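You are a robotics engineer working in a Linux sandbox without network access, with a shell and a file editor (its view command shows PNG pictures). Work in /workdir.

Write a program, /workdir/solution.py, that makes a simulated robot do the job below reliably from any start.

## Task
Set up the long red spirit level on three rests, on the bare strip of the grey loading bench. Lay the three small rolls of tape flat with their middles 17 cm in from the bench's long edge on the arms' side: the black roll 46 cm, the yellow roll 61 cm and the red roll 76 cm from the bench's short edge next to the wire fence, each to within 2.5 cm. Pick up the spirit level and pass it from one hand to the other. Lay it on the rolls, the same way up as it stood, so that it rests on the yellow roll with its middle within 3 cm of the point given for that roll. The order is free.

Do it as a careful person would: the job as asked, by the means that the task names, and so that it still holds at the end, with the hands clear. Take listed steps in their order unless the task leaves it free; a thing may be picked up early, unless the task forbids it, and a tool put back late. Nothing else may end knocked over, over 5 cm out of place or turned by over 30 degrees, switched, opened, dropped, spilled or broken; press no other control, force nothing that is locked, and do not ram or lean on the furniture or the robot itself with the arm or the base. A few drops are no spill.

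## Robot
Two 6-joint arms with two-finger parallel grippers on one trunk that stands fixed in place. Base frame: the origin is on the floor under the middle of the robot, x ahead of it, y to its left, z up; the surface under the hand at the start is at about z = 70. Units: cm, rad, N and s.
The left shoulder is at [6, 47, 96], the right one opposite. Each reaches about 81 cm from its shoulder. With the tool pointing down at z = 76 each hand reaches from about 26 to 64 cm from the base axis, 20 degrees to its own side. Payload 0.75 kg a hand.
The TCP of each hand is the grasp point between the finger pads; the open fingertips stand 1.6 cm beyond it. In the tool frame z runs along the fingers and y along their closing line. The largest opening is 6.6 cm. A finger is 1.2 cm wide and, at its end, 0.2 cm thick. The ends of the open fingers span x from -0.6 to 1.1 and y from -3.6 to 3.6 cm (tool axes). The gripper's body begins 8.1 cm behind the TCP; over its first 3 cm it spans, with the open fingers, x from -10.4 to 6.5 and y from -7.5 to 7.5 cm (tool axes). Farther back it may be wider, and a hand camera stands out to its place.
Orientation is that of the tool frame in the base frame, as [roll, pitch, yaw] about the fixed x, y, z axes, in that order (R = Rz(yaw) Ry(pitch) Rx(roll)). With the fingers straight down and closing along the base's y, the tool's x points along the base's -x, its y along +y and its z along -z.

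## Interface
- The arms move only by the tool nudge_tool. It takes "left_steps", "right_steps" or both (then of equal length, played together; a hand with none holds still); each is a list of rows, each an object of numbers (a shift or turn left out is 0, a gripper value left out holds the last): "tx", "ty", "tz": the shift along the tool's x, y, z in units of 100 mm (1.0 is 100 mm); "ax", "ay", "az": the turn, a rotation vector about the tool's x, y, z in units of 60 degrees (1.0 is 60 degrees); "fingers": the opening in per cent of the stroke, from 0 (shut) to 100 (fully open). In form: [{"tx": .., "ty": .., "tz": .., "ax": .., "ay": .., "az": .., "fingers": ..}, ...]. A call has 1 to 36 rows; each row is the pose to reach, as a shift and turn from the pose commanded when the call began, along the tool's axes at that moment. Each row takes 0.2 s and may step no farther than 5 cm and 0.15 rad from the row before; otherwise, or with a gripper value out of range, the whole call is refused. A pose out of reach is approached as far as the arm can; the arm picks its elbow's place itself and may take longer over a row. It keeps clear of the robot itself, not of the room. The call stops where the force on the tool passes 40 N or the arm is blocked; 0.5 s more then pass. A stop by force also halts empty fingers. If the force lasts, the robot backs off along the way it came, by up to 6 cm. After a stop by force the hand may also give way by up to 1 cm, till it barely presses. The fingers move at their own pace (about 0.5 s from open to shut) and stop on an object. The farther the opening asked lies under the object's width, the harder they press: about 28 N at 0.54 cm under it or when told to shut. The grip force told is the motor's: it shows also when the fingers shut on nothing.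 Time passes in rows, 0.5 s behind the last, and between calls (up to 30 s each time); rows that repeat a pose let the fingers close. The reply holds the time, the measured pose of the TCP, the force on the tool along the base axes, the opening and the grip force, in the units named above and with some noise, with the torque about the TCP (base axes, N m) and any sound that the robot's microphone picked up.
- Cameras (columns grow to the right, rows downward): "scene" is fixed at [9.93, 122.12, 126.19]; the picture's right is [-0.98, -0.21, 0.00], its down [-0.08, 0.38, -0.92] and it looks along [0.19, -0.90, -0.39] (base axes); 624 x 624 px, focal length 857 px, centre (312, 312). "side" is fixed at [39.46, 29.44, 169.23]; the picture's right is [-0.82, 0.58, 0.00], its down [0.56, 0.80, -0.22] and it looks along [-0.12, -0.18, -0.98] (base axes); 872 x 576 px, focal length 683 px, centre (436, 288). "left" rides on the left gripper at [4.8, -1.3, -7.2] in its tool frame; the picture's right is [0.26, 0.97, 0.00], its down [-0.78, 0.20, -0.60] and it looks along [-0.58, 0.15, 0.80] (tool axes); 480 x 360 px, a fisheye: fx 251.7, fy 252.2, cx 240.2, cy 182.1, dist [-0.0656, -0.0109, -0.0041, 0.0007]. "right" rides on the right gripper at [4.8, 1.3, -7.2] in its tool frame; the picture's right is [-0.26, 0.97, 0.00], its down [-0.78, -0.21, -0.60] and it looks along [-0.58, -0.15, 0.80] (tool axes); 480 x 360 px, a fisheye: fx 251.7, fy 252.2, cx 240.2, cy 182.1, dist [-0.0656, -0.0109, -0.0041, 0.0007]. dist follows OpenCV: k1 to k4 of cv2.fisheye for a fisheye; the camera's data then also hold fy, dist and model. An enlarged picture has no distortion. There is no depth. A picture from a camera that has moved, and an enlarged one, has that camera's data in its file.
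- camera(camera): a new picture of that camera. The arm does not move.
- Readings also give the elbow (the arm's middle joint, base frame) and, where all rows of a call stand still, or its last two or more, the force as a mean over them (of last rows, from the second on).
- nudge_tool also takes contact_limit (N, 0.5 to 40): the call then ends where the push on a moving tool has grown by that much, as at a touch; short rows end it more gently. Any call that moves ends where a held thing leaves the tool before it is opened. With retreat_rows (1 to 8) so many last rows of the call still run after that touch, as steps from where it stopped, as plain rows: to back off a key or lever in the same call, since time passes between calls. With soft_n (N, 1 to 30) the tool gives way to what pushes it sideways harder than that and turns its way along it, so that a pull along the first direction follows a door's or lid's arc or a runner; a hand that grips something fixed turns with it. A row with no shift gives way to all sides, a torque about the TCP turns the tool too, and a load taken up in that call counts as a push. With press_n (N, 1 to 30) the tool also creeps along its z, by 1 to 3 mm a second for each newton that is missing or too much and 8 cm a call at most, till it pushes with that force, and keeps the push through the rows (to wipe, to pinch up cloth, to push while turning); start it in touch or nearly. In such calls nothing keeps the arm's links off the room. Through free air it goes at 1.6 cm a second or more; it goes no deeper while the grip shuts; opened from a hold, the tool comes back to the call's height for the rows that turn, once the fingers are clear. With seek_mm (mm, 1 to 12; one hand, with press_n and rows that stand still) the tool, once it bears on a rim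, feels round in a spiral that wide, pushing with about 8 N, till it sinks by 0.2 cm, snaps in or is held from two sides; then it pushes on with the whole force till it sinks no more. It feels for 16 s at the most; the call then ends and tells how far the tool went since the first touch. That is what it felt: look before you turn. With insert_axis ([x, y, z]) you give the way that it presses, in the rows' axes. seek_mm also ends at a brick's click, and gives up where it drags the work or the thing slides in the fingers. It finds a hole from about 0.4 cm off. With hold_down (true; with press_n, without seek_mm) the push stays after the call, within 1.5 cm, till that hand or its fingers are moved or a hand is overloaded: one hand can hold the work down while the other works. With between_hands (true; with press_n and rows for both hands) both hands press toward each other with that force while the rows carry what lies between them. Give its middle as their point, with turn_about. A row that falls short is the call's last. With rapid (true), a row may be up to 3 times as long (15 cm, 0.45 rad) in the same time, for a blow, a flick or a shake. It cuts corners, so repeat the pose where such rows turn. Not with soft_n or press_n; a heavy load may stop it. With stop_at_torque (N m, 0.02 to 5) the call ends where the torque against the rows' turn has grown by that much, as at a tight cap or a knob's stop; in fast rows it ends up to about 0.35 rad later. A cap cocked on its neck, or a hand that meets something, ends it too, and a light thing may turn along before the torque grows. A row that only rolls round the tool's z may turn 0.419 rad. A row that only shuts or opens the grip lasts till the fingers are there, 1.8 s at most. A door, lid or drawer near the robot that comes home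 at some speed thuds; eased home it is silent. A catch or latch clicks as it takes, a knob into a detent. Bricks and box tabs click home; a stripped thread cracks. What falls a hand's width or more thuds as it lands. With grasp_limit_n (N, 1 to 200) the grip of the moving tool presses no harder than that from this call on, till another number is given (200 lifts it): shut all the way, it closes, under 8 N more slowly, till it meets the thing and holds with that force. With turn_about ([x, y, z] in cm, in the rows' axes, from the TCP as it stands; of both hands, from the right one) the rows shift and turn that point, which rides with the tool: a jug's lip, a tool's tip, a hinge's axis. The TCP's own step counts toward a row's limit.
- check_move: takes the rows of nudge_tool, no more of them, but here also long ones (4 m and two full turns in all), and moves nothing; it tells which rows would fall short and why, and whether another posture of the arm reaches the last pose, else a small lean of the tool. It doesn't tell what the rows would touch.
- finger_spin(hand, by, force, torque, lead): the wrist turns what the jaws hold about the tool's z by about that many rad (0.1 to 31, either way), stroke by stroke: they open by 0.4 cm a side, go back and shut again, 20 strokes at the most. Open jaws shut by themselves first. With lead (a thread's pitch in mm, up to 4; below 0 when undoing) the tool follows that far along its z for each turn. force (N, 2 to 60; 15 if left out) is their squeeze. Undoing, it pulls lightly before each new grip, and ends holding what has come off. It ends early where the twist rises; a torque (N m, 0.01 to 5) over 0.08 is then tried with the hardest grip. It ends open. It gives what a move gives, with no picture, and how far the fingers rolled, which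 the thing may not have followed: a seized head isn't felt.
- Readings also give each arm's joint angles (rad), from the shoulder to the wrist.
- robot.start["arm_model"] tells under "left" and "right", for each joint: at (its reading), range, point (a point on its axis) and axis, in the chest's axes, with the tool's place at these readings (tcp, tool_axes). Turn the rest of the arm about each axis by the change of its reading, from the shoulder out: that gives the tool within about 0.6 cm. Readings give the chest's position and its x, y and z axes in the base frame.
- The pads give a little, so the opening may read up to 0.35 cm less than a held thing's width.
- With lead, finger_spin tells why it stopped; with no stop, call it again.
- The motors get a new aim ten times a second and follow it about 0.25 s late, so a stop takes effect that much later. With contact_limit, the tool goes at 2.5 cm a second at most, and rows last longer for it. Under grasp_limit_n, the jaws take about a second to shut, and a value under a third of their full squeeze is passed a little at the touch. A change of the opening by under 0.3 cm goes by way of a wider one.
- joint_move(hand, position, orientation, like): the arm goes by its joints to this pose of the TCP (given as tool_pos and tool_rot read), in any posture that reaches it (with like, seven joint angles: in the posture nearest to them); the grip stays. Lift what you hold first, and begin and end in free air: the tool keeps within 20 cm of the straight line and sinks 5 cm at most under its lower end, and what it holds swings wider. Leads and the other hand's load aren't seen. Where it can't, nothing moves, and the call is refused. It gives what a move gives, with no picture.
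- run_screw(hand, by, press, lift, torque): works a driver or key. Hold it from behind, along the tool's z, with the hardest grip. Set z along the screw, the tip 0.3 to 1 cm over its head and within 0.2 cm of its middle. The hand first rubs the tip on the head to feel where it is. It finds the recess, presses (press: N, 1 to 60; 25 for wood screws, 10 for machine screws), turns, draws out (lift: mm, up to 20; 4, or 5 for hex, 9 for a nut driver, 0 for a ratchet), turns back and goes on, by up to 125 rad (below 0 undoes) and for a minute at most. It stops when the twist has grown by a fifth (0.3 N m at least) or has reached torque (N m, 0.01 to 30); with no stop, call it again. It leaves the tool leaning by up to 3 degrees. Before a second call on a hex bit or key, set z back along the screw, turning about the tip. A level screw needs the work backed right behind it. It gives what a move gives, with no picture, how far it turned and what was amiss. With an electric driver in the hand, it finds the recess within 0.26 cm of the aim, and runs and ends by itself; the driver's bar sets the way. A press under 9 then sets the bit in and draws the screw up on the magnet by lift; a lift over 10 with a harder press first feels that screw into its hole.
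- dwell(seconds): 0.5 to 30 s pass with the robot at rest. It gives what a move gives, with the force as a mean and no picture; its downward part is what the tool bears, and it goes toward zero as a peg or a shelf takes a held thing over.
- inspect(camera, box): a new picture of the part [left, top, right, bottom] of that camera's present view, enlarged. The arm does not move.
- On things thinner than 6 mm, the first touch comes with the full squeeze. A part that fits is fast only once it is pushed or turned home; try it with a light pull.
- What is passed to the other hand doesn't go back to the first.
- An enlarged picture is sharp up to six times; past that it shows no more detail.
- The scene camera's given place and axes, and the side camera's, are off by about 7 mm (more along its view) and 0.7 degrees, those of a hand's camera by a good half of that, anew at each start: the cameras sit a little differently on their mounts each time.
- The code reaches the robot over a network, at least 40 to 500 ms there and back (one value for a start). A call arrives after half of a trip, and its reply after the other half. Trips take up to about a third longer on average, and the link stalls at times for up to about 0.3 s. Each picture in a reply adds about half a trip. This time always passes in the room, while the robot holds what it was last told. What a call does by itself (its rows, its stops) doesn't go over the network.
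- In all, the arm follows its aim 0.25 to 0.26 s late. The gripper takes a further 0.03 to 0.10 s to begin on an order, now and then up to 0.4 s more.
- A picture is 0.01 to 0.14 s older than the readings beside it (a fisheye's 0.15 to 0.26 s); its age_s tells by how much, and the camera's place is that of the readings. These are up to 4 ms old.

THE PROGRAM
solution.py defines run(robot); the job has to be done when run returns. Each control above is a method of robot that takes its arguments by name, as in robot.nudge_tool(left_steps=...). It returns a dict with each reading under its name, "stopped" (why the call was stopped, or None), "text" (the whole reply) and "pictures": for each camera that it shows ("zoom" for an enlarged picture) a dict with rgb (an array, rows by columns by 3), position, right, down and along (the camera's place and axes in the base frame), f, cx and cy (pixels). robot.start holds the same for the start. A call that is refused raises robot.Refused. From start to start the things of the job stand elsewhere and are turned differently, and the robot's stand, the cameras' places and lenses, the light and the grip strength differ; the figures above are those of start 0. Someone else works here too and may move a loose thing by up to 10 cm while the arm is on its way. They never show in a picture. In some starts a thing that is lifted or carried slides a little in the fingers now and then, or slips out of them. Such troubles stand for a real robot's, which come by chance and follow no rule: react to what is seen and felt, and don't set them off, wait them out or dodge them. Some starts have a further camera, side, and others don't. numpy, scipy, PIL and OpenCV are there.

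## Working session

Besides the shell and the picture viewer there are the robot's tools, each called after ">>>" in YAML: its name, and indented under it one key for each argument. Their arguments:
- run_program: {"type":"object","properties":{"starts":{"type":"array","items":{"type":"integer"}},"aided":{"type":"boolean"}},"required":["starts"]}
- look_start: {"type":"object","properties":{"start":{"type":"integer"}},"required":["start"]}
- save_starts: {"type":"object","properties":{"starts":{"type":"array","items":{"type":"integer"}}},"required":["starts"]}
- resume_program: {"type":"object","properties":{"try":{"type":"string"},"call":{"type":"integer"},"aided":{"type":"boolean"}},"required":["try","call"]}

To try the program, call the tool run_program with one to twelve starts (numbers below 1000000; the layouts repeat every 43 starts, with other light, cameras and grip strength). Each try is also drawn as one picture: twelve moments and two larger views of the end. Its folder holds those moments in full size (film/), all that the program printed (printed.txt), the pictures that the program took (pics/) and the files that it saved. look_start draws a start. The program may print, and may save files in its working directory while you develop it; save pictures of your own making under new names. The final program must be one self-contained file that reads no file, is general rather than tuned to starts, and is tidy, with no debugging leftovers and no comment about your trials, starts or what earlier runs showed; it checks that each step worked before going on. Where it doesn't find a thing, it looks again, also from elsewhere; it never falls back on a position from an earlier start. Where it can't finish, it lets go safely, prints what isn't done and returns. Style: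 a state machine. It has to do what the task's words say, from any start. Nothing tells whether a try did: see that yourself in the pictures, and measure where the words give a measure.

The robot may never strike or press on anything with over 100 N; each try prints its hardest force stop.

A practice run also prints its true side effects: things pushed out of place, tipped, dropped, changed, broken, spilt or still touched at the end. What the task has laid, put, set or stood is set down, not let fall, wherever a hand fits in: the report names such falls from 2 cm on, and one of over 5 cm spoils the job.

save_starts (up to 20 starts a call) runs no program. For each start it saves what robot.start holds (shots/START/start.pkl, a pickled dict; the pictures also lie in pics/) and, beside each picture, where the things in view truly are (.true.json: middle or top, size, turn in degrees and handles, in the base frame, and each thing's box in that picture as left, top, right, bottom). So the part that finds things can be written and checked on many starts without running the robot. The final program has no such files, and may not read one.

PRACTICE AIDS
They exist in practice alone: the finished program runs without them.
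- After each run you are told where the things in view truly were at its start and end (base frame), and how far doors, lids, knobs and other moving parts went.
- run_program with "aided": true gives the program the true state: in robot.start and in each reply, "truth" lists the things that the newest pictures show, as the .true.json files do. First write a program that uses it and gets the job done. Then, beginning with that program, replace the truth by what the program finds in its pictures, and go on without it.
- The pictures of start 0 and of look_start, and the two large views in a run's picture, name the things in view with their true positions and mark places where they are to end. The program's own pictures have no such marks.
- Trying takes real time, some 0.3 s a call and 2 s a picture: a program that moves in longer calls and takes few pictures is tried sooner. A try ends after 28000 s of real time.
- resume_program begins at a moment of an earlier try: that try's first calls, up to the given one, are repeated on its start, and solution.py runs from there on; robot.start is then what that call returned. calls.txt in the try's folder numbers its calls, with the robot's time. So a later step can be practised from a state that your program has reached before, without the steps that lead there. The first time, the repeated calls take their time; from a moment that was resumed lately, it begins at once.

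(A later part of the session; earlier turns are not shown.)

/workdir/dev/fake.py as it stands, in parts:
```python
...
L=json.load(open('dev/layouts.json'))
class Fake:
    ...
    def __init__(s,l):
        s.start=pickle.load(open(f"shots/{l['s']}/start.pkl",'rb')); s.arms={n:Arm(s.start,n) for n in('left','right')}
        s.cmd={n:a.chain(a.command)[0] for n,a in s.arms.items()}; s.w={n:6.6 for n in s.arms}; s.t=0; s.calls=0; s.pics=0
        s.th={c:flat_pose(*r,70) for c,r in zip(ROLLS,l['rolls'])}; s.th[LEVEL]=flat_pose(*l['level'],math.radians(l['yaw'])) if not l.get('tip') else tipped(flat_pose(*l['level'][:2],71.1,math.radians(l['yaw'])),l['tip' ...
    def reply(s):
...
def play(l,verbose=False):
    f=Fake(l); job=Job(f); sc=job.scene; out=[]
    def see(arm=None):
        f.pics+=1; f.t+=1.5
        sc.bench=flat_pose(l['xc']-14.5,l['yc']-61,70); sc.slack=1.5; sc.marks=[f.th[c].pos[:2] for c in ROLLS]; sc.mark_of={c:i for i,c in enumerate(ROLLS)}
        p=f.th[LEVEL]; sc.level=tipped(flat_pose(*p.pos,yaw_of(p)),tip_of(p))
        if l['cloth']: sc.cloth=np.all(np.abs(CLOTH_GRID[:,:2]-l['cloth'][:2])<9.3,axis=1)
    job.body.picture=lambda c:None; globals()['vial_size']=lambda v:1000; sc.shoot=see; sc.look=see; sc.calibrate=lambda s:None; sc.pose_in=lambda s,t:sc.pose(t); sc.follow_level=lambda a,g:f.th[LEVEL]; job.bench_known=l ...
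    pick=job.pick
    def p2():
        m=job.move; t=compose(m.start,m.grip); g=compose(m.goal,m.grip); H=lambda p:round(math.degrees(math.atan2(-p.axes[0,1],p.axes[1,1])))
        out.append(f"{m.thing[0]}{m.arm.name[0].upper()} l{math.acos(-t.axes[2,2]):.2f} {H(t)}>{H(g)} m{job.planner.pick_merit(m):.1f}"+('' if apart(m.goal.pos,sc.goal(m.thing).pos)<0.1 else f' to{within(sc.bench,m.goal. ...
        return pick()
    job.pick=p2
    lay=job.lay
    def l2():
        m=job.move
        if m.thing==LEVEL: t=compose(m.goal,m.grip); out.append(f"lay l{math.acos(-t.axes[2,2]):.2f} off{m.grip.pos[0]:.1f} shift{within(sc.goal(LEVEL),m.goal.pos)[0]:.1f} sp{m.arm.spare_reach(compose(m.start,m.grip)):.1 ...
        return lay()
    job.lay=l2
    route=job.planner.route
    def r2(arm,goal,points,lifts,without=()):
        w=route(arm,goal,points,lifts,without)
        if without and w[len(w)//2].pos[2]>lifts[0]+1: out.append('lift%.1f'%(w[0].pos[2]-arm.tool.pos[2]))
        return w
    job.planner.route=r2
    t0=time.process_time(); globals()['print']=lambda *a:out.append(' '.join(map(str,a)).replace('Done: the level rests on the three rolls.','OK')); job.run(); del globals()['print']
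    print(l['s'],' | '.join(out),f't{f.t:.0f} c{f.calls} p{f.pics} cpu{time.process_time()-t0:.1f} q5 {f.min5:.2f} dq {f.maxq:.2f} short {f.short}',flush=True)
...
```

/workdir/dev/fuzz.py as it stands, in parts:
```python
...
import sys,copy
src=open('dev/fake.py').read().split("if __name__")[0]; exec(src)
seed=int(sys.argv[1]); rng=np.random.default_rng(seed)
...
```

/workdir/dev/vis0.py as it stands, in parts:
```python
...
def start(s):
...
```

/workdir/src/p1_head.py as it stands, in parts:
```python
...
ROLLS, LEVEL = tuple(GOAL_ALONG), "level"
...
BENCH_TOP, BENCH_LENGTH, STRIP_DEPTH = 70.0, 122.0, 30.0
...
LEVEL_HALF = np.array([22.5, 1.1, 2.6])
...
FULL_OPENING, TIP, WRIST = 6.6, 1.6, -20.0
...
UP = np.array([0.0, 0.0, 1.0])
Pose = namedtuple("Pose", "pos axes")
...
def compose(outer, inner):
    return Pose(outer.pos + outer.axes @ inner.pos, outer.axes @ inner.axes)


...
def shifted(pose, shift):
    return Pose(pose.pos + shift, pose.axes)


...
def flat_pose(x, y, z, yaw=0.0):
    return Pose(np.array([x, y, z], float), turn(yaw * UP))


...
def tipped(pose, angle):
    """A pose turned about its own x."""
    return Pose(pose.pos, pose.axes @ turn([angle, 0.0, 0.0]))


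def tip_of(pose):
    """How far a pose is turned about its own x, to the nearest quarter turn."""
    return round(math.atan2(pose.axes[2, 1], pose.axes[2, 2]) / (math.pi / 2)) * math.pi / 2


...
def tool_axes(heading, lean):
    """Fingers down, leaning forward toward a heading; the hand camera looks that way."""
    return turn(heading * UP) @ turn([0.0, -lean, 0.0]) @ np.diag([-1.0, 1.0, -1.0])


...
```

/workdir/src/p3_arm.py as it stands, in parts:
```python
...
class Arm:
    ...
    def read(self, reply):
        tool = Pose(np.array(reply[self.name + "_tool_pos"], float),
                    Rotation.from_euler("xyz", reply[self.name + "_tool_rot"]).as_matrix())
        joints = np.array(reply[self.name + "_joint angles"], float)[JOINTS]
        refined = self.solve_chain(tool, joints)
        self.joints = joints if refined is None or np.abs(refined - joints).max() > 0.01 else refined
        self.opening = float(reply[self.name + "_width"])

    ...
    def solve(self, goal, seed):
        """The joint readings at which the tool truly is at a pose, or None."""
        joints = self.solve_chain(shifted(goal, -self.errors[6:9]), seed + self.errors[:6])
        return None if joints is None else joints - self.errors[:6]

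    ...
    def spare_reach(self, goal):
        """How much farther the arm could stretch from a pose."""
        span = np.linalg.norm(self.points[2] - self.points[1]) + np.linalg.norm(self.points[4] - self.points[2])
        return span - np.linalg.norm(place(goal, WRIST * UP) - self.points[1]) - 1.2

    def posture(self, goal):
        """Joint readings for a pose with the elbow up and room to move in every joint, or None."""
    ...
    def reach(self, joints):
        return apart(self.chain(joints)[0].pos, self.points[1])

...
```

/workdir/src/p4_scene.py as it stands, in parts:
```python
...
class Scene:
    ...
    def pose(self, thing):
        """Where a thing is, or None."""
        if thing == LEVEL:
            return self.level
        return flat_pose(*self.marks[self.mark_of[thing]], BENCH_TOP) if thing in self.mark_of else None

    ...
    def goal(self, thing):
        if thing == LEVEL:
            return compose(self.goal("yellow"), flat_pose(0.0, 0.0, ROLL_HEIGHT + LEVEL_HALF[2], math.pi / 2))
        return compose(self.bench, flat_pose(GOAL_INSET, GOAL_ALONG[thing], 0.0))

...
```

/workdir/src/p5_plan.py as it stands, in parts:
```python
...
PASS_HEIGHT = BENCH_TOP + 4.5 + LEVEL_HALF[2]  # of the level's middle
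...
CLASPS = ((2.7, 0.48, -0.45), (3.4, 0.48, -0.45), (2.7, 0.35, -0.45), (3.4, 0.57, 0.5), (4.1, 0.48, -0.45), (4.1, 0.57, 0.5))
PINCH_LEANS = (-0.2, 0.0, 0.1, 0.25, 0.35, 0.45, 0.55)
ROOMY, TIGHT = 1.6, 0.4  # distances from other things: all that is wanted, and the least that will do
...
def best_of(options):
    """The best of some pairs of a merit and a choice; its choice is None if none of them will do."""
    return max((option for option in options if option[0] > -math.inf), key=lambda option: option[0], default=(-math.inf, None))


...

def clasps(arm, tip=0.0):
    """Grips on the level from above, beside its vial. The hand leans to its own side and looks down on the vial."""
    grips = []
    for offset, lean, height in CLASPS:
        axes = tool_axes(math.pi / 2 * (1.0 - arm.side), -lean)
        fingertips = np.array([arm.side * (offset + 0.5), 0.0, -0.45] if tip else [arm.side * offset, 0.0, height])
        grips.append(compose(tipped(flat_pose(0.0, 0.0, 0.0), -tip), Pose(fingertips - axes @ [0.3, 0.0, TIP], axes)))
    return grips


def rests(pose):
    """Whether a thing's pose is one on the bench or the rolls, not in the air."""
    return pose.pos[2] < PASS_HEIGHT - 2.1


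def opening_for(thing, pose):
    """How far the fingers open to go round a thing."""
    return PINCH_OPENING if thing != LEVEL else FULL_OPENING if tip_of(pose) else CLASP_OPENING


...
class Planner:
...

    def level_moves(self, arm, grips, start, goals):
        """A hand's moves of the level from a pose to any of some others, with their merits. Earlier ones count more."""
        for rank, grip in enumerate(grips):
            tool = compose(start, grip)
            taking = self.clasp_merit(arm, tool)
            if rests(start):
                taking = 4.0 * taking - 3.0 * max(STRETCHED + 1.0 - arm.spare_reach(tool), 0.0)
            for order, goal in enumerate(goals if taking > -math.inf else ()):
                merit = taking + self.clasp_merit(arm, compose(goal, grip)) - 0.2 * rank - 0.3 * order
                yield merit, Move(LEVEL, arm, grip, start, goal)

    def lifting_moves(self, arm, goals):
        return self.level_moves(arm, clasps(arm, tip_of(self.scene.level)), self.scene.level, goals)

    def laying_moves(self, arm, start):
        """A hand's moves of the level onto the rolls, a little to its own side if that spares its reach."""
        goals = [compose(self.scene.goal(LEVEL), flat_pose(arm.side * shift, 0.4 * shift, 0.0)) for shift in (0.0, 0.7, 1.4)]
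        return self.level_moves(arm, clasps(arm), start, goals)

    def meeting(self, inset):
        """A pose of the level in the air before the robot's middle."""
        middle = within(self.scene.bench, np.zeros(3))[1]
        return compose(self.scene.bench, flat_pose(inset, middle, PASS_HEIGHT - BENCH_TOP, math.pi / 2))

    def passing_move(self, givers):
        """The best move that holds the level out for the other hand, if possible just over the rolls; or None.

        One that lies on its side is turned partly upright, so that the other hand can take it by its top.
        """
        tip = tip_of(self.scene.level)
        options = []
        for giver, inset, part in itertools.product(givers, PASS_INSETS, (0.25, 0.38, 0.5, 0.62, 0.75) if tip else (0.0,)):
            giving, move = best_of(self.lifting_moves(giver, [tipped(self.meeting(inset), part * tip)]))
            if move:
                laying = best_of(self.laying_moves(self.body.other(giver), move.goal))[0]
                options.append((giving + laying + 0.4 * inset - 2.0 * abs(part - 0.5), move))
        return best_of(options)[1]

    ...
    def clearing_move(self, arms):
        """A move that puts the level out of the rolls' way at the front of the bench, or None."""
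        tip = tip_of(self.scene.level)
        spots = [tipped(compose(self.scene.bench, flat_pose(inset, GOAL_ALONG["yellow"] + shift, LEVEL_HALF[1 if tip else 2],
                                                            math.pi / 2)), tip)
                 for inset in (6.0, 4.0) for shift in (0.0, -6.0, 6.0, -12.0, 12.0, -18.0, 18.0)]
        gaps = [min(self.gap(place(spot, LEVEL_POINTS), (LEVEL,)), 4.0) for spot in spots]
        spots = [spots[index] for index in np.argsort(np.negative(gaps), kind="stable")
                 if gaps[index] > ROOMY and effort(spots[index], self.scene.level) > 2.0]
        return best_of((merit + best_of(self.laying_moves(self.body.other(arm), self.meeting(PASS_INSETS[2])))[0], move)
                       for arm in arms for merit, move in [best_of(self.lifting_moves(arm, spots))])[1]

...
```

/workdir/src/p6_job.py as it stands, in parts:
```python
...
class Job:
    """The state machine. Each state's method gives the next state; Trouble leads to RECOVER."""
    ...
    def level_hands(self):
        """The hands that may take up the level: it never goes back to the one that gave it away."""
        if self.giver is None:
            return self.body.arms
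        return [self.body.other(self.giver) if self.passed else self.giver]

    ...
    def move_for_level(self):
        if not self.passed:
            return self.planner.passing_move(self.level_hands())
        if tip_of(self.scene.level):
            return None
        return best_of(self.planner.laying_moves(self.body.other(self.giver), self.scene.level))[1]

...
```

```bash
cd /workdir && python - <<'E'
s=open('dev/fake.py').read()
s=s.replace("tipped(flat_pose(*l['level'][:2],71.1,","tipped(flat_pose(*l['level'][:2],l['level'][2]-1.5,")
s=s.replace("f=Fake(l); job=Job(f); sc=job.scene; out=[]","f=Fake(l); job=Job(f); sc=job.scene; out=[]\n    if l.get('giver'): job.giver=getattr(job.body,l['giver']); job.passed=l.get('passed',False)")
s=s.replace("off{m.grip.pos[0]:.1f}' if m.thing==LEVEL","off{m.grip.pos[0]:.1f} roll{math.degrees(math.atan2(m.goal.axes[2,1],m.goal.axes[2,2])):.0f}' if m.thing==LEVEL")
open('dev/fake.py','w').write(s)
E
cat > dev/fuzz2.py <<'E'
# the level after a slip: lying or standing, near or on the rolls
import sys,copy
src=open('dev/fake.py').read().split("if __name__")[0]; exec(src)
seed=int(sys.argv[1]); rng=np.random.default_rng(seed)
for k in range(int(sys.argv[2])):
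    l=copy.deepcopy(L[rng.integers(43)]); edge=l['xc']-14.5; yc=l['yc']
    l['rolls']=[[edge+17,yc+d] for d in(-15,0,15)]
    l['giver']=str(rng.choice(['left','right'])); side=1 if l['giver']=='left' else -1
    l['tip']=float(rng.choice([0,1,1,-1]))*math.pi/2; l['passed']=bool(l['tip']==0 and rng.random()<0.5)
    on=rng.random()<0.3 or (l['passed'] and rng.random()<0.7)
    inset=rng.uniform(15,19) if on else rng.uniform(3,11.2 if l['tip'] else 12.6); y=rng.uniform(-3,3)+yc*rng.random() if on or l['passed'] else side*rng.uniform(-5,12)
    l['level']=[edge+inset,y,72.6+1.9*on]; l['yaw']=90+rng.uniform(-2,2)
    sys.stdout.write(f"edge{edge:.0f} yc{yc:.0f} {l['giver'][0]}{'P' if l['passed'] else ''} tip{l['tip']:.1f} in{inset:.1f} y{y:.1f} :: "); play(l)
E
(python dev/fuzz2.py 1 40 > /tmp/a.txt & python dev/fuzz2.py 2 40 > /tmp/b.txt; wait); cat /tmp/a.txt /tmp/b.txt | grep -c ' OK ';  cat /tmp/a.txt /tmp/b.txt | grep -v ' OK ' | sed -E 's/ h?-?[0-9]+>-?[0-9]+//g; s/Not done.*//' | sort | cut -c1-220
```

```text
22
edge25 yc-5 l tip1.6 in3.2 y7.8 :: 40 No hand can make the next move. | 
edge25 yc0 l tip-1.6 in9.9 y11.0 :: 1 No hand can make the next move. | 
edge25 yc0 l tip1.6 in15.4 y-3.0 :: 1 No hand can make the next move. | 
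edge25 yc0 l tip1.6 in17.6 y2.7 :: 8 No hand can make the next move. | 
edge25 yc0 l tip1.6 in17.7 y2.5 :: 34 No hand can make the next move. | 
edge25 yc0 l tip1.6 in18.3 y2.8 :: 34 No hand can make the next move. | 
edge25 yc0 l tip1.6 in3.9 y-4.0 :: 1 No hand can make the next move. | 
edge25 yc0 r tip-1.6 in18.9 y-0.6 :: 38 No hand can make the next move. | 
edge25 yc0 r tip-1.6 in3.4 y-11.6 :: 33 No hand can make the next move. | 
edge25 yc0 r tip-1.6 in7.6 y-7.1 :: 1 No hand can make the next move. | 
edge25 yc0 r tip1.6 in15.8 y-0.4 :: 33 No hand can make the next move. | 
edge25 yc0 r tip1.6 in4.8 y3.3 :: 38 No hand can make the next move. | 
edge25 yc0 r tip1.6 in5.2 y-7.2 :: 8 No hand can make the next move. | 
edge25 yc0 r tip1.6 in5.6 y-6.8 :: 33 No hand can make the next move. | 
edge25 yc0 r tip1.6 in6.3 y1.7 :: 19 No hand can make the next move. | 
edge25 yc5 r tip-1.6 in10.9 y-6.6 :: 29 No hand can make the next move. | 
edge25 yc5 r tip-1.6 in6.9 y0.3 :: 29 No hand can make the next move. | 
edge25 yc5 r tip1.6 in15.8 y5.7 :: 24 No hand can make the next move. | 
edge25 yc5 r tip1.6 in9.0 y-5.2 :: 29 No hand can make the next move. | 
edge30 yc-5 l tip1.6 in17.0 y1.4 :: 14 No hand can make the next move. | 
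edge30 yc-5 l tip1.6 in9.8 y3.5 :: 9 No hand can make the next move. | 
edge30 yc-5 r tip-1.6 in15.7 y-3.6 :: 41 No hand can make the next move. | 
edge30 yc0 l tip-1.6 in10.5 y-4.3 :: 11 No hand can make the next move. | 
edge30 yc0 l tip-1.6 in17.6 y-0.8 :: 11 No hand can make the next move. | 
edge30 yc0 l tip1.6 in5.6 y4.8 :: 15 No hand can make the next move. | 
edge30 yc0 l tip1.6 in6.7 y-2.7 :: 35 No hand can make the next move. | 
edge30 yc0 l tip1.6 in9.7 y-3.0 :: 20 No hand can make the next move. | 
edge30 yc0 r tip-1.6 in18.8 y-1.1 :: 20 No hand can make the next move. | 
edge30 yc0 r tip1.6 in10.5 y-7.5 :: 18 No hand can make the next move. | 
edge30 yc0 r tip1.6 in15.3 y-2.0 :: 35 No hand can make the next move. | 
edge30 yc0 r tip1.6 in16.9 y-1.9 :: 32 No hand can make the next move. | 
edge30 yc0 r tip1.6 in5.3 y1.3 :: 36 No hand can make the next move. | 
edge30 yc5 l tip1.6 in10.9 y-4.0 :: 0 No hand can make the next move. | 
edge30 yc5 l tip1.6 in17.4 y-0.1 :: 4 No hand can make the next move. | 
edge30 yc5 l tip1.6 in3.4 y1.6 :: 0 No hand can make the next move. | 
edge30 yc5 l tip1.6 in6.7 y5.0 :: 3 No hand can make the next move. | 
edge30 yc5 r tip1.6 in7.2 y-5.1 :: 4 No hand can make the next move. | 
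edge30 yc5 r tip1.6 in9.8 y-1.5 :: 22 No hand can make the next move. | 
edge35 yc-5 l tip-1.6 in8.7 y10.2 :: 31 No hand can make the next move. | 
edge35 yc-5 l tip1.6 in4.6 y11.9 :: 31 No hand can make the next move. | 
edge35 yc-5 r tip-1.6 in18.9 y-0.5 :: 12 No hand can make the next move. | 
edge35 yc-5 r tip-1.6 in4.2 y-3.2 :: 30 No hand can make the next move. | 
edge35 yc-5 r tip1.6 in6.0 y3.1 :: 30 No hand can make the next move. | 
edge35 yc-5 r tip1.6 in7.6 y2.4 :: 12 No hand can make the next move. | 
edge35 yc0 l tip-1.6 in15.3 y2.8 :: 26 No hand can make the next move. | 
edge35 yc0 l tip-1.6 in17.0 y-2.1 :: 26 No hand can make the next move. | 
edge35 yc0 l tip-1.6 in7.2 y7.8 :: 2 No hand can make the next move. | 
edge35 yc0 l tip1.6 in10.0 y5.1 :: 37 No hand can make the next move. | 
edge35 yc0 r tip-1.6 in10.9 y1.1 :: 2 No hand can make the next move. | 
edge35 yc0 r tip-1.6 in15.7 y1.0 :: 2 No hand can make the next move. | 
edge35 yc0 r tip1.6 in16.0 y-0.5 :: 7 No hand can make the next move. | 
edge35 yc0 r tip1.6 in16.2 y2.6 :: 26 No hand can make the next move. | 
edge35 yc0 r tip1.6 in6.3 y-11.6 :: 10 No hand can make the next move. | 
edge35 yc5 l tip-1.6 in15.1 y2.5 :: 21 No hand can make the next move. | 
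edge35 yc5 l tip1.6 in18.1 y1.8 :: 6 No hand can make the next move. | 
edge35 yc5 l tip1.6 in18.1 y2.4 :: 25 No hand can make the next move. | 
edge35 yc5 r tip1.6 in18.6 y-1.4 :: 21 No hand can make the next move. | 
edge35 yc5 r tip1.6 in7.1 y-10.9 :: 25 No hand can make the next move. | 
```

```bash
cd /workdir && cat > /tmp/k.py <<'E'
import sys; sys.argv=['x']; exec(open('dev/fake.py').read().split("if __name__")[0])
np.set_printoptions(precision=2)
f=Fake(L[0]); job=Job(f); a=job.body.left; print(a.limits.T); print(a.hinges.round(2)); print(a.points.round(1)); print(a.zero)
for x in (33,41,47):
  for roll in (-70,-45,-20,0,20,45,70):
    lv=tipped(flat_pose(x,0,77.1,math.pi/2),math.radians(roll))
    out=[]
    for g in (clasps(a)[0],):
        t=compose(lv,g); lim=a.limits.copy(); a.limits=lim+[-1,1]; q=a.solve(t,a.zero); a.limits=lim
        out.append(f"sp{a.spare_reach(t):.1f} {q} {a.posture(t) is not None}")
    print(x,roll,*out)
E
python /tmp/k.py
```

```text
[[-3.05 -1.82  0.03 -3.05 -1.83 -3.05]
 [ 3.05  1.22  3.11  3.05  2.2   3.05]]
[[ 0.    0.   -1.  ]
 [ 0.47  0.88  0.  ]
 [ 0.47  0.88  0.  ]
 [-0.83  0.44  0.35]
 [ 0.47  0.88  0.  ]
 [ 0.01 -0.01  1.  ]]
[[  6.   47.   91.2]
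 [  6.   47.   96. ]
 [ 17.6  40.9 123.7]
 [ 34.2  32.1 116.8]
 [ 42.4  27.8 113.3]
 [ 42.4  27.8 102.8]]
[ 0.49  0.25  1.68 -0.    1.23  0.48]
33 -70 sp21.9 [ 1.3   0.83  2.    0.89 -1.05  1.48] False
33 -45 sp22.2 [ 1.18  0.63  2.01  0.95 -0.52  1.49] False
33 -20 sp19.5 [ 1.03  0.57  1.9  -0.23  0.09  2.73] False
33 0 sp15.9 [0.9  0.62 1.74 0.66 0.49 1.92] True
33 20 sp11.7 [0.8  0.75 1.53 0.77 0.89 1.95] True
33 45 sp6.4 [0.7  0.98 1.21 0.89 1.35 2.08] True
33 70 sp2.0 [0.65 1.27 0.85 1.09 1.74 2.32] False
41 -70 sp19.1 [ 1.09  0.86  1.88  0.71 -0.94  1.47] False
41 -45 sp18.5 [ 1.    0.7   1.86  0.82 -0.39  1.45] False
41 -20 sp14.9 [0.87 0.67 1.69 0.32 0.21 2.06] False
41 0 sp10.6 [0.77 0.76 1.46 0.57 0.66 1.93] True
41 20 sp5.8 [0.69 0.92 1.17 0.67 1.09 2.01] True
41 45 sp0.1 [0.62 1.26 0.62 0.83 1.61 2.27] False
41 70 sp-4.4 None False
47 -70 sp16.1 [ 0.97  0.9   1.75  0.61 -0.84  1.45] False
47 -45 sp15.0 [ 0.88  0.77  1.69  0.79 -0.27  1.39] False
47 -20 sp10.8 [0.78 0.77 1.48 0.36 0.34 1.95] True
47 0 sp6.1 [0.69 0.89 1.19 0.51 0.81 1.95] True
47 20 sp1.0 [0.62 1.13 0.74 0.61 1.3  2.1 ] True
47 45 sp-4.8 None False
47 70 sp-9.4 None False
```

```bash
cd /workdir && cat > dev/sub.py <<'E'
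def sub(p,*pairs):
    s=open(p).read()
    for a,b in pairs:
        assert s.count(a)==1,(p,a,s.count(a))
        s=s.replace(a,b)
    open(p,'w').write(s)
def cut(p,a,b,new):
    s=open(p).read(); assert s.count(a)==1,(a,s.count(a)); i=s.index(a); j=s.index(b,i+1); open(p,'w').write(s[:i]+new+s[j:])
E
python - <<'E'
exec(open('dev/sub.py').read())
P='src/p5_plan.py'
cut(P,'def clasps(','def rests(','''def clasps(arm, level):
    """Grips from above on the level at a pose, beside its vial. The hand leans to its own side and looks down on the vial.

    A level that isn't upright has to be turned about its length. The hand may then also face the other way
    and lean less, which lets its wrist swing toward the robot.
    """
    upright, tip = level.axes[2, 2] > 0.98, tip_of(level) if rests(level) else 0.0
    styles = [(*style, 1.0) for style in CLASPS] + ([] if upright else [(*style, -1.0) for style in TURNING_CLASPS])
    grips = []
    for offset, lean, height, facing in styles:
        axes = tool_axes(math.pi / 2 * (1.0 - facing * arm.side), -facing * lean)
        fingertips = np.array([arm.side * (offset + 0.5), 0.0, -0.45] if tip else [arm.side * offset, 0.0, height])
        grips.append(compose(tipped(flat_pose(0.0, 0.0, 0.0), -tip), Pose(fingertips - axes @ [0.3, 0.0, TIP], axes)))
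    return grips


''')
sub(P,('PINCH_LEANS =','TURNING_CLASPS = ((2.9, 0.0, -0.45), (2.9, 0.15, -0.45))\nPINCH_LEANS ='),
('''    def level_moves(self, arm, grips, start, goals):''','''    def level_moves(self, arm, start, goals):'''),
('enumerate(grips):\n            tool','enumerate(clasps(arm, start)):\n            tool'),
('''    def lifting_moves(self, arm, goals):
        return self.level_moves(arm, clasps(arm, tip_of(self.scene.level)), self.scene.level, goals)

''',''),
('''a little to its own side if that spares its reach."""''','''a little to its own side if that spares its reach.

        One that it has to turn upright may also be stood on the bench first, to be gripped anew.
        """'''),
('''        return self.level_moves(arm, clasps(arm), start, goals)''','''        if start.axes[2, 2] < 0.98:
            goals.append(shifted(self.meeting(8.0), (BENCH_TOP + LEVEL_HALF[2] - PASS_HEIGHT) * UP))
        return self.level_moves(arm, start, goals)'''),
('self.lifting_moves(giver, [','self.level_moves(giver, self.scene.level, ['),
('self.lifting_moves(arm, spots)','self.level_moves(arm, self.scene.level, spots)'))
sub('src/p6_job.py',('return self.planner.passing_move(self.level_hands())','return self.planner.passing_move(self.level_hands()) or self.planner.clearing_move(self.level_hands())'))
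E
(python dev/fuzz2.py 1 40 > /tmp/a.txt & python dev/fuzz2.py 2 40 > /tmp/b.txt; wait); cat /tmp/a.txt /tmp/b.txt | grep -c ' OK ';  cat /tmp/a.txt /tmp/b.txt | grep -v ' OK ' | sed -E 's/ h?-?[0-9]+>-?[0-9]+//g; s/Not done.*//' | sort | cut -c1-330;  cat /tmp/a.txt /tmp/b.txt | grep ' OK ' | grep -v tip0 | sort | awk 'NR%3==0' | cut -c1-330
```

```text
76
edge25 yc5 r tip-1.6 in10.9 y-6.6 :: 29 No hand can make the next move. | 
edge30 yc0 l tip-1.6 in10.5 y-4.3 :: 11 No hand can make the next move. | 
edge35 yc-5 r tip-1.6 in18.9 y-0.5 :: 12 No hand can make the next move. | 
edge35 yc0 r tip1.6 in16.2 y2.6 :: 26 No hand can make the next move. | 
edge25 yc0 l tip1.6 in15.4 y-3.0 :: 1 lL l0.15 -89>-90 m3.6 to[15.5 61.   7.1] off3.3 roll34 sp4/15 | lay l0.48 off-3.7 shift0.0 sp2.9/9.8 | OK t108 c32 p16 cpu3.5 q5 0.54 dq 0.22 short 0
edge25 yc0 l tip1.6 in18.3 y2.8 :: 34 lL l0.15 -89>-90 m5.9 to[15.5 61.   7.1] off3.3 roll34 sp6/15 | lay l0.48 off-3.7 shift0.0 sp2.9/9.8 | OK t105 c32 p16 cpu4.2 q5 0.54 dq 0.22 short 0
edge25 yc0 r tip-1.6 in3.4 y-11.6 :: 33 lR l0.48 -90>-90 m6.0 to[15.5 61.   7.1] off-4.2 roll-56 sp27/3 | lay l0.15 off2.8 shift0.0 sp14.2/4.7 | OK t103 c33 p16 cpu4.5 q5 0.34 dq 0.21 short 0
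edge25 yc0 r tip1.6 in4.8 y3.3 :: 38 lR l0.15 88>90 m6.0 to[15.5 61.   7.1] off-3.3 roll34 sp9/15 | lay l0.48 off3.7 shift0.0 sp2.9/9.7 | OK t105 c32 p16 cpu4.6 q5 0.54 dq 0.22 short 0
edge25 yc0 r tip1.6 in6.3 y1.7 :: 19 lR l0.00 89>90 m5.9 to[15.5 61.   7.1] off-3.1 roll34 sp7/12 | lay l0.48 off3.7 shift0.0 sp2.9/9.7 | OK t105 c32 p16 cpu4.6 q5 0.54 dq 0.22 short 0
edge25 yc5 r tip1.6 in9.0 y-5.2 :: 29 lR l0.00 89>90 m4.7 to[15.5 56.   7.1] off-3.1 roll34 sp12/12 | lay l0.48 off3.7 shift0.0 sp2.9/13.0 | OK t105 c32 p16 cpu4.5 q5 0.54 dq 0.22 short 0
edge30 yc-5 r tip-1.6 in15.7 y-3.6 :: 41 lR l0.57 -88>-90 m4.8 to[17.  66.   7.1] off-5.7 roll-68 sp11/3 | lay l0.00 off2.6 shift5.0 sp8.9/4.6 | lL l0.48 90>90 m6.0 off3.7 roll0 sp12/3 | lay l0.48 off3.7 shift0.0 sp12.1/2.7 | OK t145 c46 p19 cpu4.1 q5 0.52 dq 0.22 short 0
edge30 yc0 l tip1.6 in6.7 y-2.7 :: 35 lL l0.15 -90>-90 m5.9 off3.3 roll23 sp6/12 | lay l0.57 off-4.5 shift0.0 sp1.8/7.5 | OK t107 c32 p16 cpu5.4 q5 0.54 dq 0.22 short 0
edge30 yc0 r tip1.6 in10.5 y-7.5 :: 18 lR l0.00 92>90 m4.6 off-3.1 roll23 sp9/9 | lay l0.57 off4.5 shift0.0 sp1.8/7.5 | OK t107 c32 p16 cpu3.5 q5 0.54 dq 0.22 short 0
edge30 yc0 r tip1.6 in5.3 y1.3 :: 36 lR l0.15 91>90 m6.0 off-3.3 roll23 sp8/12 | lay l0.57 off4.5 shift0.0 sp1.8/7.5 | OK t107 c32 p16 cpu4.7 q5 0.54 dq 0.22 short 0
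edge30 yc5 l tip1.6 in3.4 y1.6 :: 0 lL l0.00 -91>-90 m6.0 to[17.  56.   7.1] off3.1 roll23 sp9/9 | lay l0.57 off-4.5 shift0.0 sp1.8/4.3 | OK t111 c33 p16 cpu5.1 q5 0.54 dq 0.22 short 0
edge30 yc5 r tip1.6 in9.8 y-1.5 :: 22 lR l0.15 92>90 m5.8 to[17.  56.   7.1] off-3.3 roll23 sp7/12 | lay l0.57 off4.5 shift0.0 sp1.8/10.4 | OK t105 c32 p16 cpu3.8 q5 0.52 dq 0.22 short 0
edge35 yc-5 r tip-1.6 in4.2 y-3.2 :: 30 lR l0.48 -88>-90 m6.0 to[ 9.  66.   7.1] off-4.2 roll-68 sp14/3 | lay l0.15 off2.8 shift5.0 sp12.9/4.0 | lL l0.57 90>90 m6.0 to[16.4 62.4  4.5] off4.5 roll0 sp10/2 | lay l0.57 off4.5 shift1.4 sp10.1/1.8 | OK t144 c46 p19 cpu4.4 q5 0.51 dq 0.26 short 0
edge35 yc0 l tip-1.6 in15.3 y2.8 :: 26 lL l0.48 91>90 m5.9 to[ 9.  61.   7.1] off4.9 roll-68 sp6/4 | lay l0.15 off-2.8 shift-0.0 sp12.9/4.0 | lR l0.48 -90>-90 m6.0 off-3.7 roll0 sp9/2 | lay l0.48 off-3.7 shift0.0 sp8.5/2.1 | OK t144 c46 p19 cpu3.5 q5 0.54 dq 0.21 short 0
edge35 yc0 l tip1.6 in10.0 y5.1 :: 37 lL l0.15 -91>-90 m5.9 to[ 9.  61.   7.1] off3.3 roll23 sp6/13 | lay l0.57 off-4.5 shift0.0 sp4.2/3.4 | OK t106 c32 p16 cpu5.2 q5 0.49 dq 0.21 short 0
edge35 yc0 r tip1.6 in16.0 y-0.5 :: 7 lR l0.57 -89>-90 m5.8 to[ 6.  61.   1.1] off-5.7 roll90 sp5/12 | lay l0.57 off-5.7 shift-0.0 sp4.8/12.4 | lR l0.15 90>90 m5.8 to[ 9.  61.   7.1] off-3.3 roll23 sp5/13 | lay l0.57 off4.5 shift0.0 sp4.5/3.5 | OK t137 c45 p19 cpu8.1 q5 0.51 dq 0.21 short 0
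edge35 yc5 l tip1.6 in18.1 y1.8 :: 6 lL l0.35 90>90 m2.3 to[ 6.  61.   1.1] off4.0 roll90 sp1/12 | lay l0.35 off4.0 shift-0.0 sp1.0/12.3 | lL l0.00 -90>-90 m5.9 to[ 9.  56.   7.1] off3.1 roll23 sp7/11 | lay l0.48 off-3.7 shift-5.0 sp3.0/8.9 | lR l0.57 -90>-90 m6.0 to[16.4 59.6  4.5] off-4.5 roll0 sp10/2 | lay l0.57 off-4.5 shift
edge35 yc5 r tip1.6 in7.1 y-10.9 :: 25 lR l0.00 91>90 m6.0 to[ 9.  56.   7.1] off-3.1 roll23 sp10/11 | lay l0.48 off3.7 shift0.0 sp2.8/4.9 | OK t106 c32 p16 cpu5.1 q5 0.54 dq 0.21 short 0
```

```bash
cd /workdir && python - <<'E'
exec(open('dev/sub.py').read())
P='src/p5_plan.py'
sub(P,('def clasps(arm, level):','def clasps(arm, level, half):'),
('''beside its vial. The hand leans to its own side and looks down on the vial.

''','''beside its vial on one half. The hand leans to its own side.

'''),
('''    upright, tip = level.axes[2, 2] > 0.98, tip_of(level) if rests(level) else 0.0
''','''    tip = tip_of(level) if rests(level) else 0.0
'''),('([] if upright else','([] if upright(level) else'),
('[arm.side * (offset + 0.5), 0.0, -0.45] if tip else [arm.side * offset, 0.0, height]','[half * (offset + 0.5), 0.0, -0.45] if tip else [half * offset, 0.0, height]'),
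('''def opening_for(''','''def upright(pose):
    return pose.axes[2, 2] > 0.98


def opening_for('''),
('''    def level_moves(self, arm, start, goals):''','''    def level_moves(self, arm, start, goals, half=None):'''),
('''Earlier ones count more."""''','''Earlier ones count more.

        It grips the half of the level on its own side, unless another is given.
        """'''),
('clasps(arm, start)','clasps(arm, start, half or arm.side)'),
('            if rests(start):\n                taking','            if rests(start) or not upright(start):\n                taking'),
('if start.axes[2, 2] < 0.98:','if not upright(start):'),
('''                       for arm in arms for merit, move in [best_of(self.level_moves(arm, self.scene.level, spots))])[1]''',
'''                       for arm, half in itertools.product(arms, (1.0, -1.0))
                       for merit, move in [best_of(self.level_moves(arm, self.scene.level, spots, half))])[1]'''))
E
sed -i 's/rng.uniform(3,11.2 if/rng.uniform(3 if rng.random()<0.5 else 10.3,11.3 if/' dev/fuzz2.py
(python dev/fuzz2.py 1 40 > /tmp/a.txt & python dev/fuzz2.py 2 40 > /tmp/b.txt; wait); cat /tmp/a.txt /tmp/b.txt | grep -c ' OK ';  cat /tmp/a.txt /tmp/b.txt | grep -v ' OK ' | sed -E 's/ h?-?[0-9]+>-?[0-9]+//g; s/Not done.*//' | sort | cut -c1-330;  cat /tmp/a.txt /tmp/b.txt | grep ' OK ' | grep -v tip0 | sort | awk 'NR%5==0' | sed -E 's/ h?-?[0-9]+>-?[0-9]+//g; s/ c[0-9]+ p.*cpu/ cpu/'| cut -c1-330
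```

```text
78
edge35 yc-5 l tip1.6 in18.5 y-3.2 :: 30 No hand can make the next move. | 
edge35 yc0 l tip-1.6 in16.0 y-2.6 :: 37 No hand can make the next move. | 
edge25 yc0 l tip1.6 in10.5 y-4.7 :: 33 lL l0.48 m5.8 to[ 6.  61.   1.1] off-2.2 roll90 sp5/12 | lay l0.48 off-2.2 shift-0.0 sp5.4/11.8 | lL l0.00 m6.0 off3.1 roll23 sp8/11 | lay l0.57 off-4.5 shift0.0 sp6.1/11.3 | OK t135 cpu5.6 q5 0.41 dq 0.14 short 0
edge25 yc0 r tip1.6 in7.2 y2.6 :: 19 lR l0.15 m6.0 off-3.3 roll23 sp9/14 | lay l0.57 off4.5 shift0.0 sp5.9/11.3 | OK t103 cpu4.5 q5 0.54 dq 0.14 short 0
edge25 yc5 r tip1.6 in8.6 y-10.6 :: 27 lR l0.00 m6.0 to[17.  56.   7.1] off-3.1 roll23 sp16/11 | lay l0.57 off4.5 shift0.0 sp5.8/14.4 | OK t104 cpu5.3 q5 0.54 dq 0.14 short 0
edge30 yc0 l tip-1.6 in16.8 y-0.8 :: 18 lL l0.57 m5.9 off5.7 roll-68 sp7/3 | lay l0.15 off-2.8 shift-0.0 sp11.6/7.2 | lR l0.48 m6.0 off-3.7 roll0 sp12/6 | lay l0.48 off-3.7 shift0.0 sp12.1/6.0 | OK t140 cpu3.9 q5 0.52 dq 0.17 short 0
edge30 yc0 l tip1.6 in5.5 y10.8 :: 32 lL l0.00 m6.0 to[ 9.  61.   7.1] off3.1 roll34 sp15/12 | lay l0.57 off-4.5 shift0.0 sp5.5/7.5 | OK t104 cpu4.5 q5 0.54 dq 0.17 short 0
edge30 yc0 r tip1.6 in10.9 y-11.5 :: 32 lR l0.35 m5.6 to[ 6.  61.   1.1] off2.4 roll90 sp12/7 | lay l0.35 off2.4 shift-0.0 sp12.5/7.1 | lR l0.00 m5.9 to[ 9.  61.   7.1] off-3.1 roll34 sp6/12 | lay l0.57 off4.5 shift0.0 sp5.7/7.5 | OK t139 cpu6.3 q5 0.54 dq 0.17 short 0
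edge30 yc5 l tip1.6 in16.8 y2.8 :: 13 lL l0.15 m3.9 to[ 9.  56.   7.1] off3.3 roll34 sp4/15 | lay l0.57 off-4.5 shift0.0 sp5.5/4.3 | OK t109 cpu4.1 q5 0.53 dq 0.22 short 0
edge35 yc-5 l tip-1.6 in17.1 y-1.4 :: 31 lL l0.57 m5.6 to[ 9.  66.   7.1] off5.7 roll-68 sp3/5 | lay l0.15 off-2.8 shift5.0 sp12.9/4.0 | lR l0.48 m6.0 off-3.7 roll0 sp9/5 | lay l0.48 off-3.7 shift0.0 sp8.5/4.9 | OK t142 cpu4.0 q5 0.54 dq 0.16 short 0
edge35 yc0 l tip1.6 in6.7 y8.7 :: 37 lL l0.00 m6.0 to[ 9.  61.   7.1] off3.1 roll23 sp9/11 | lay l0.57 off-5.2 shift0.0 sp4.6/3.8 | OK t104 cpu4.8 q5 0.54 dq 0.21 short 0
edge35 yc5 l tip1.6 in5.1 y-2.3 :: 6 lL l0.15 m5.7 to[ 6.  56.   7.1] off3.3 roll23 sp4/14 | lift8.3 | lay l0.48 off-4.4 shift-5.0 sp5.6/9.3 | lR l0.57 m6.0 to[16.4 59.6  4.5] off-4.5 roll0 sp10/2 | lay l0.57 off-4.5 shift-1.4 sp10.1/1.8 | OK t139 cpu5.0 q5 0.54 dq 0.26 short 0
```

```bash
cd /workdir && head -20 dev/e5.py | cut -c1-220; for r in 013_start2 010_start4 010_start40 013_start12; do grep "PICK level" runs/$r/notes.txt | head -1 | cut -c1-120; done; sed -n 84,90p runs/013_start12/calls.txt | cut -c1-150
```

```text
def _exp(robot):
    body=Body(robot); arm=body.right
    arm.command=arm.joints+arm.leads(arm.joints,0)[1]*[0,1,0,0,0,0]+[0,0,-0.01,0,0,0]
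    def go(label,way,speed,quiet=False):
        s0=arm.spare_reach(arm.tool)
        try: body.play({arm:arm.commands(way,speed)}); res='ok'
        except Trouble as t: res='STOP '+str(t)[:18]
        F=np.array(_rec[0].last['right_wrist_force'])
        if not quiet or res!='ok': print(label,'v',speed,'spare %.1f>%.1f'%(s0,arm.spare_reach(arm.tool)),res,'|F| %.0f'%np.linalg.norm(F),'miss',(arm.tool.pos-way[-1].pos).round(1),'w',arm.opening)
    def radial(p):
        d=place(p,WRIST*UP)-arm.points[1]; return unit(d*[1,1,0])
    arm.loaded=True; base=arm.tool
    go('lift out',[shifted(base,3.5*UP+0.6*radial(base))],2.0)
    go('lift out',[shifted(base,3.5*UP+0.6*radial(base))],2.0)
    low=shifted(base,1.5*UP)
    for k in range(4):
        if arm.spare_reach(arm.tool)<6: go('in',[shifted(low,-5*radial(low))],1.0)
    for spare in(7.0,6.0,5.0,4.0,3.0):
[91] t143 CHOOSE -> PICK level right lean0.48 h-90>-90 from[36.8 -3.5 72.6] to[44.4  0.1 77.1] merit6.0 
[108] t175 CHOOSE -> PICK level right lean0.48 h-90>-90 from[35.5 -4.9 72.5] to[47.6 -0.4 77.1] merit6.0 
[79] t133 CHOOSE -> PICK level right lean0.48 h-90>-89 from[ 27.  -18.7  72.6] to[42.5  0.4 77.1] merit6.0 
[81] t146 CHOOSE -> PICK level left lean0.48 h90>90 from[39.9 -7.2 72.6] to[43.7 -0.2 77.1] merit5.9 
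84 157.3 s dwell
85 157.6 s camera
86 159.7 s nudge_tool
87 161.5 s nudge_tool
88 162.8 s dwell
89 163.0 s camera
90 165.3 s nudge_tool
```

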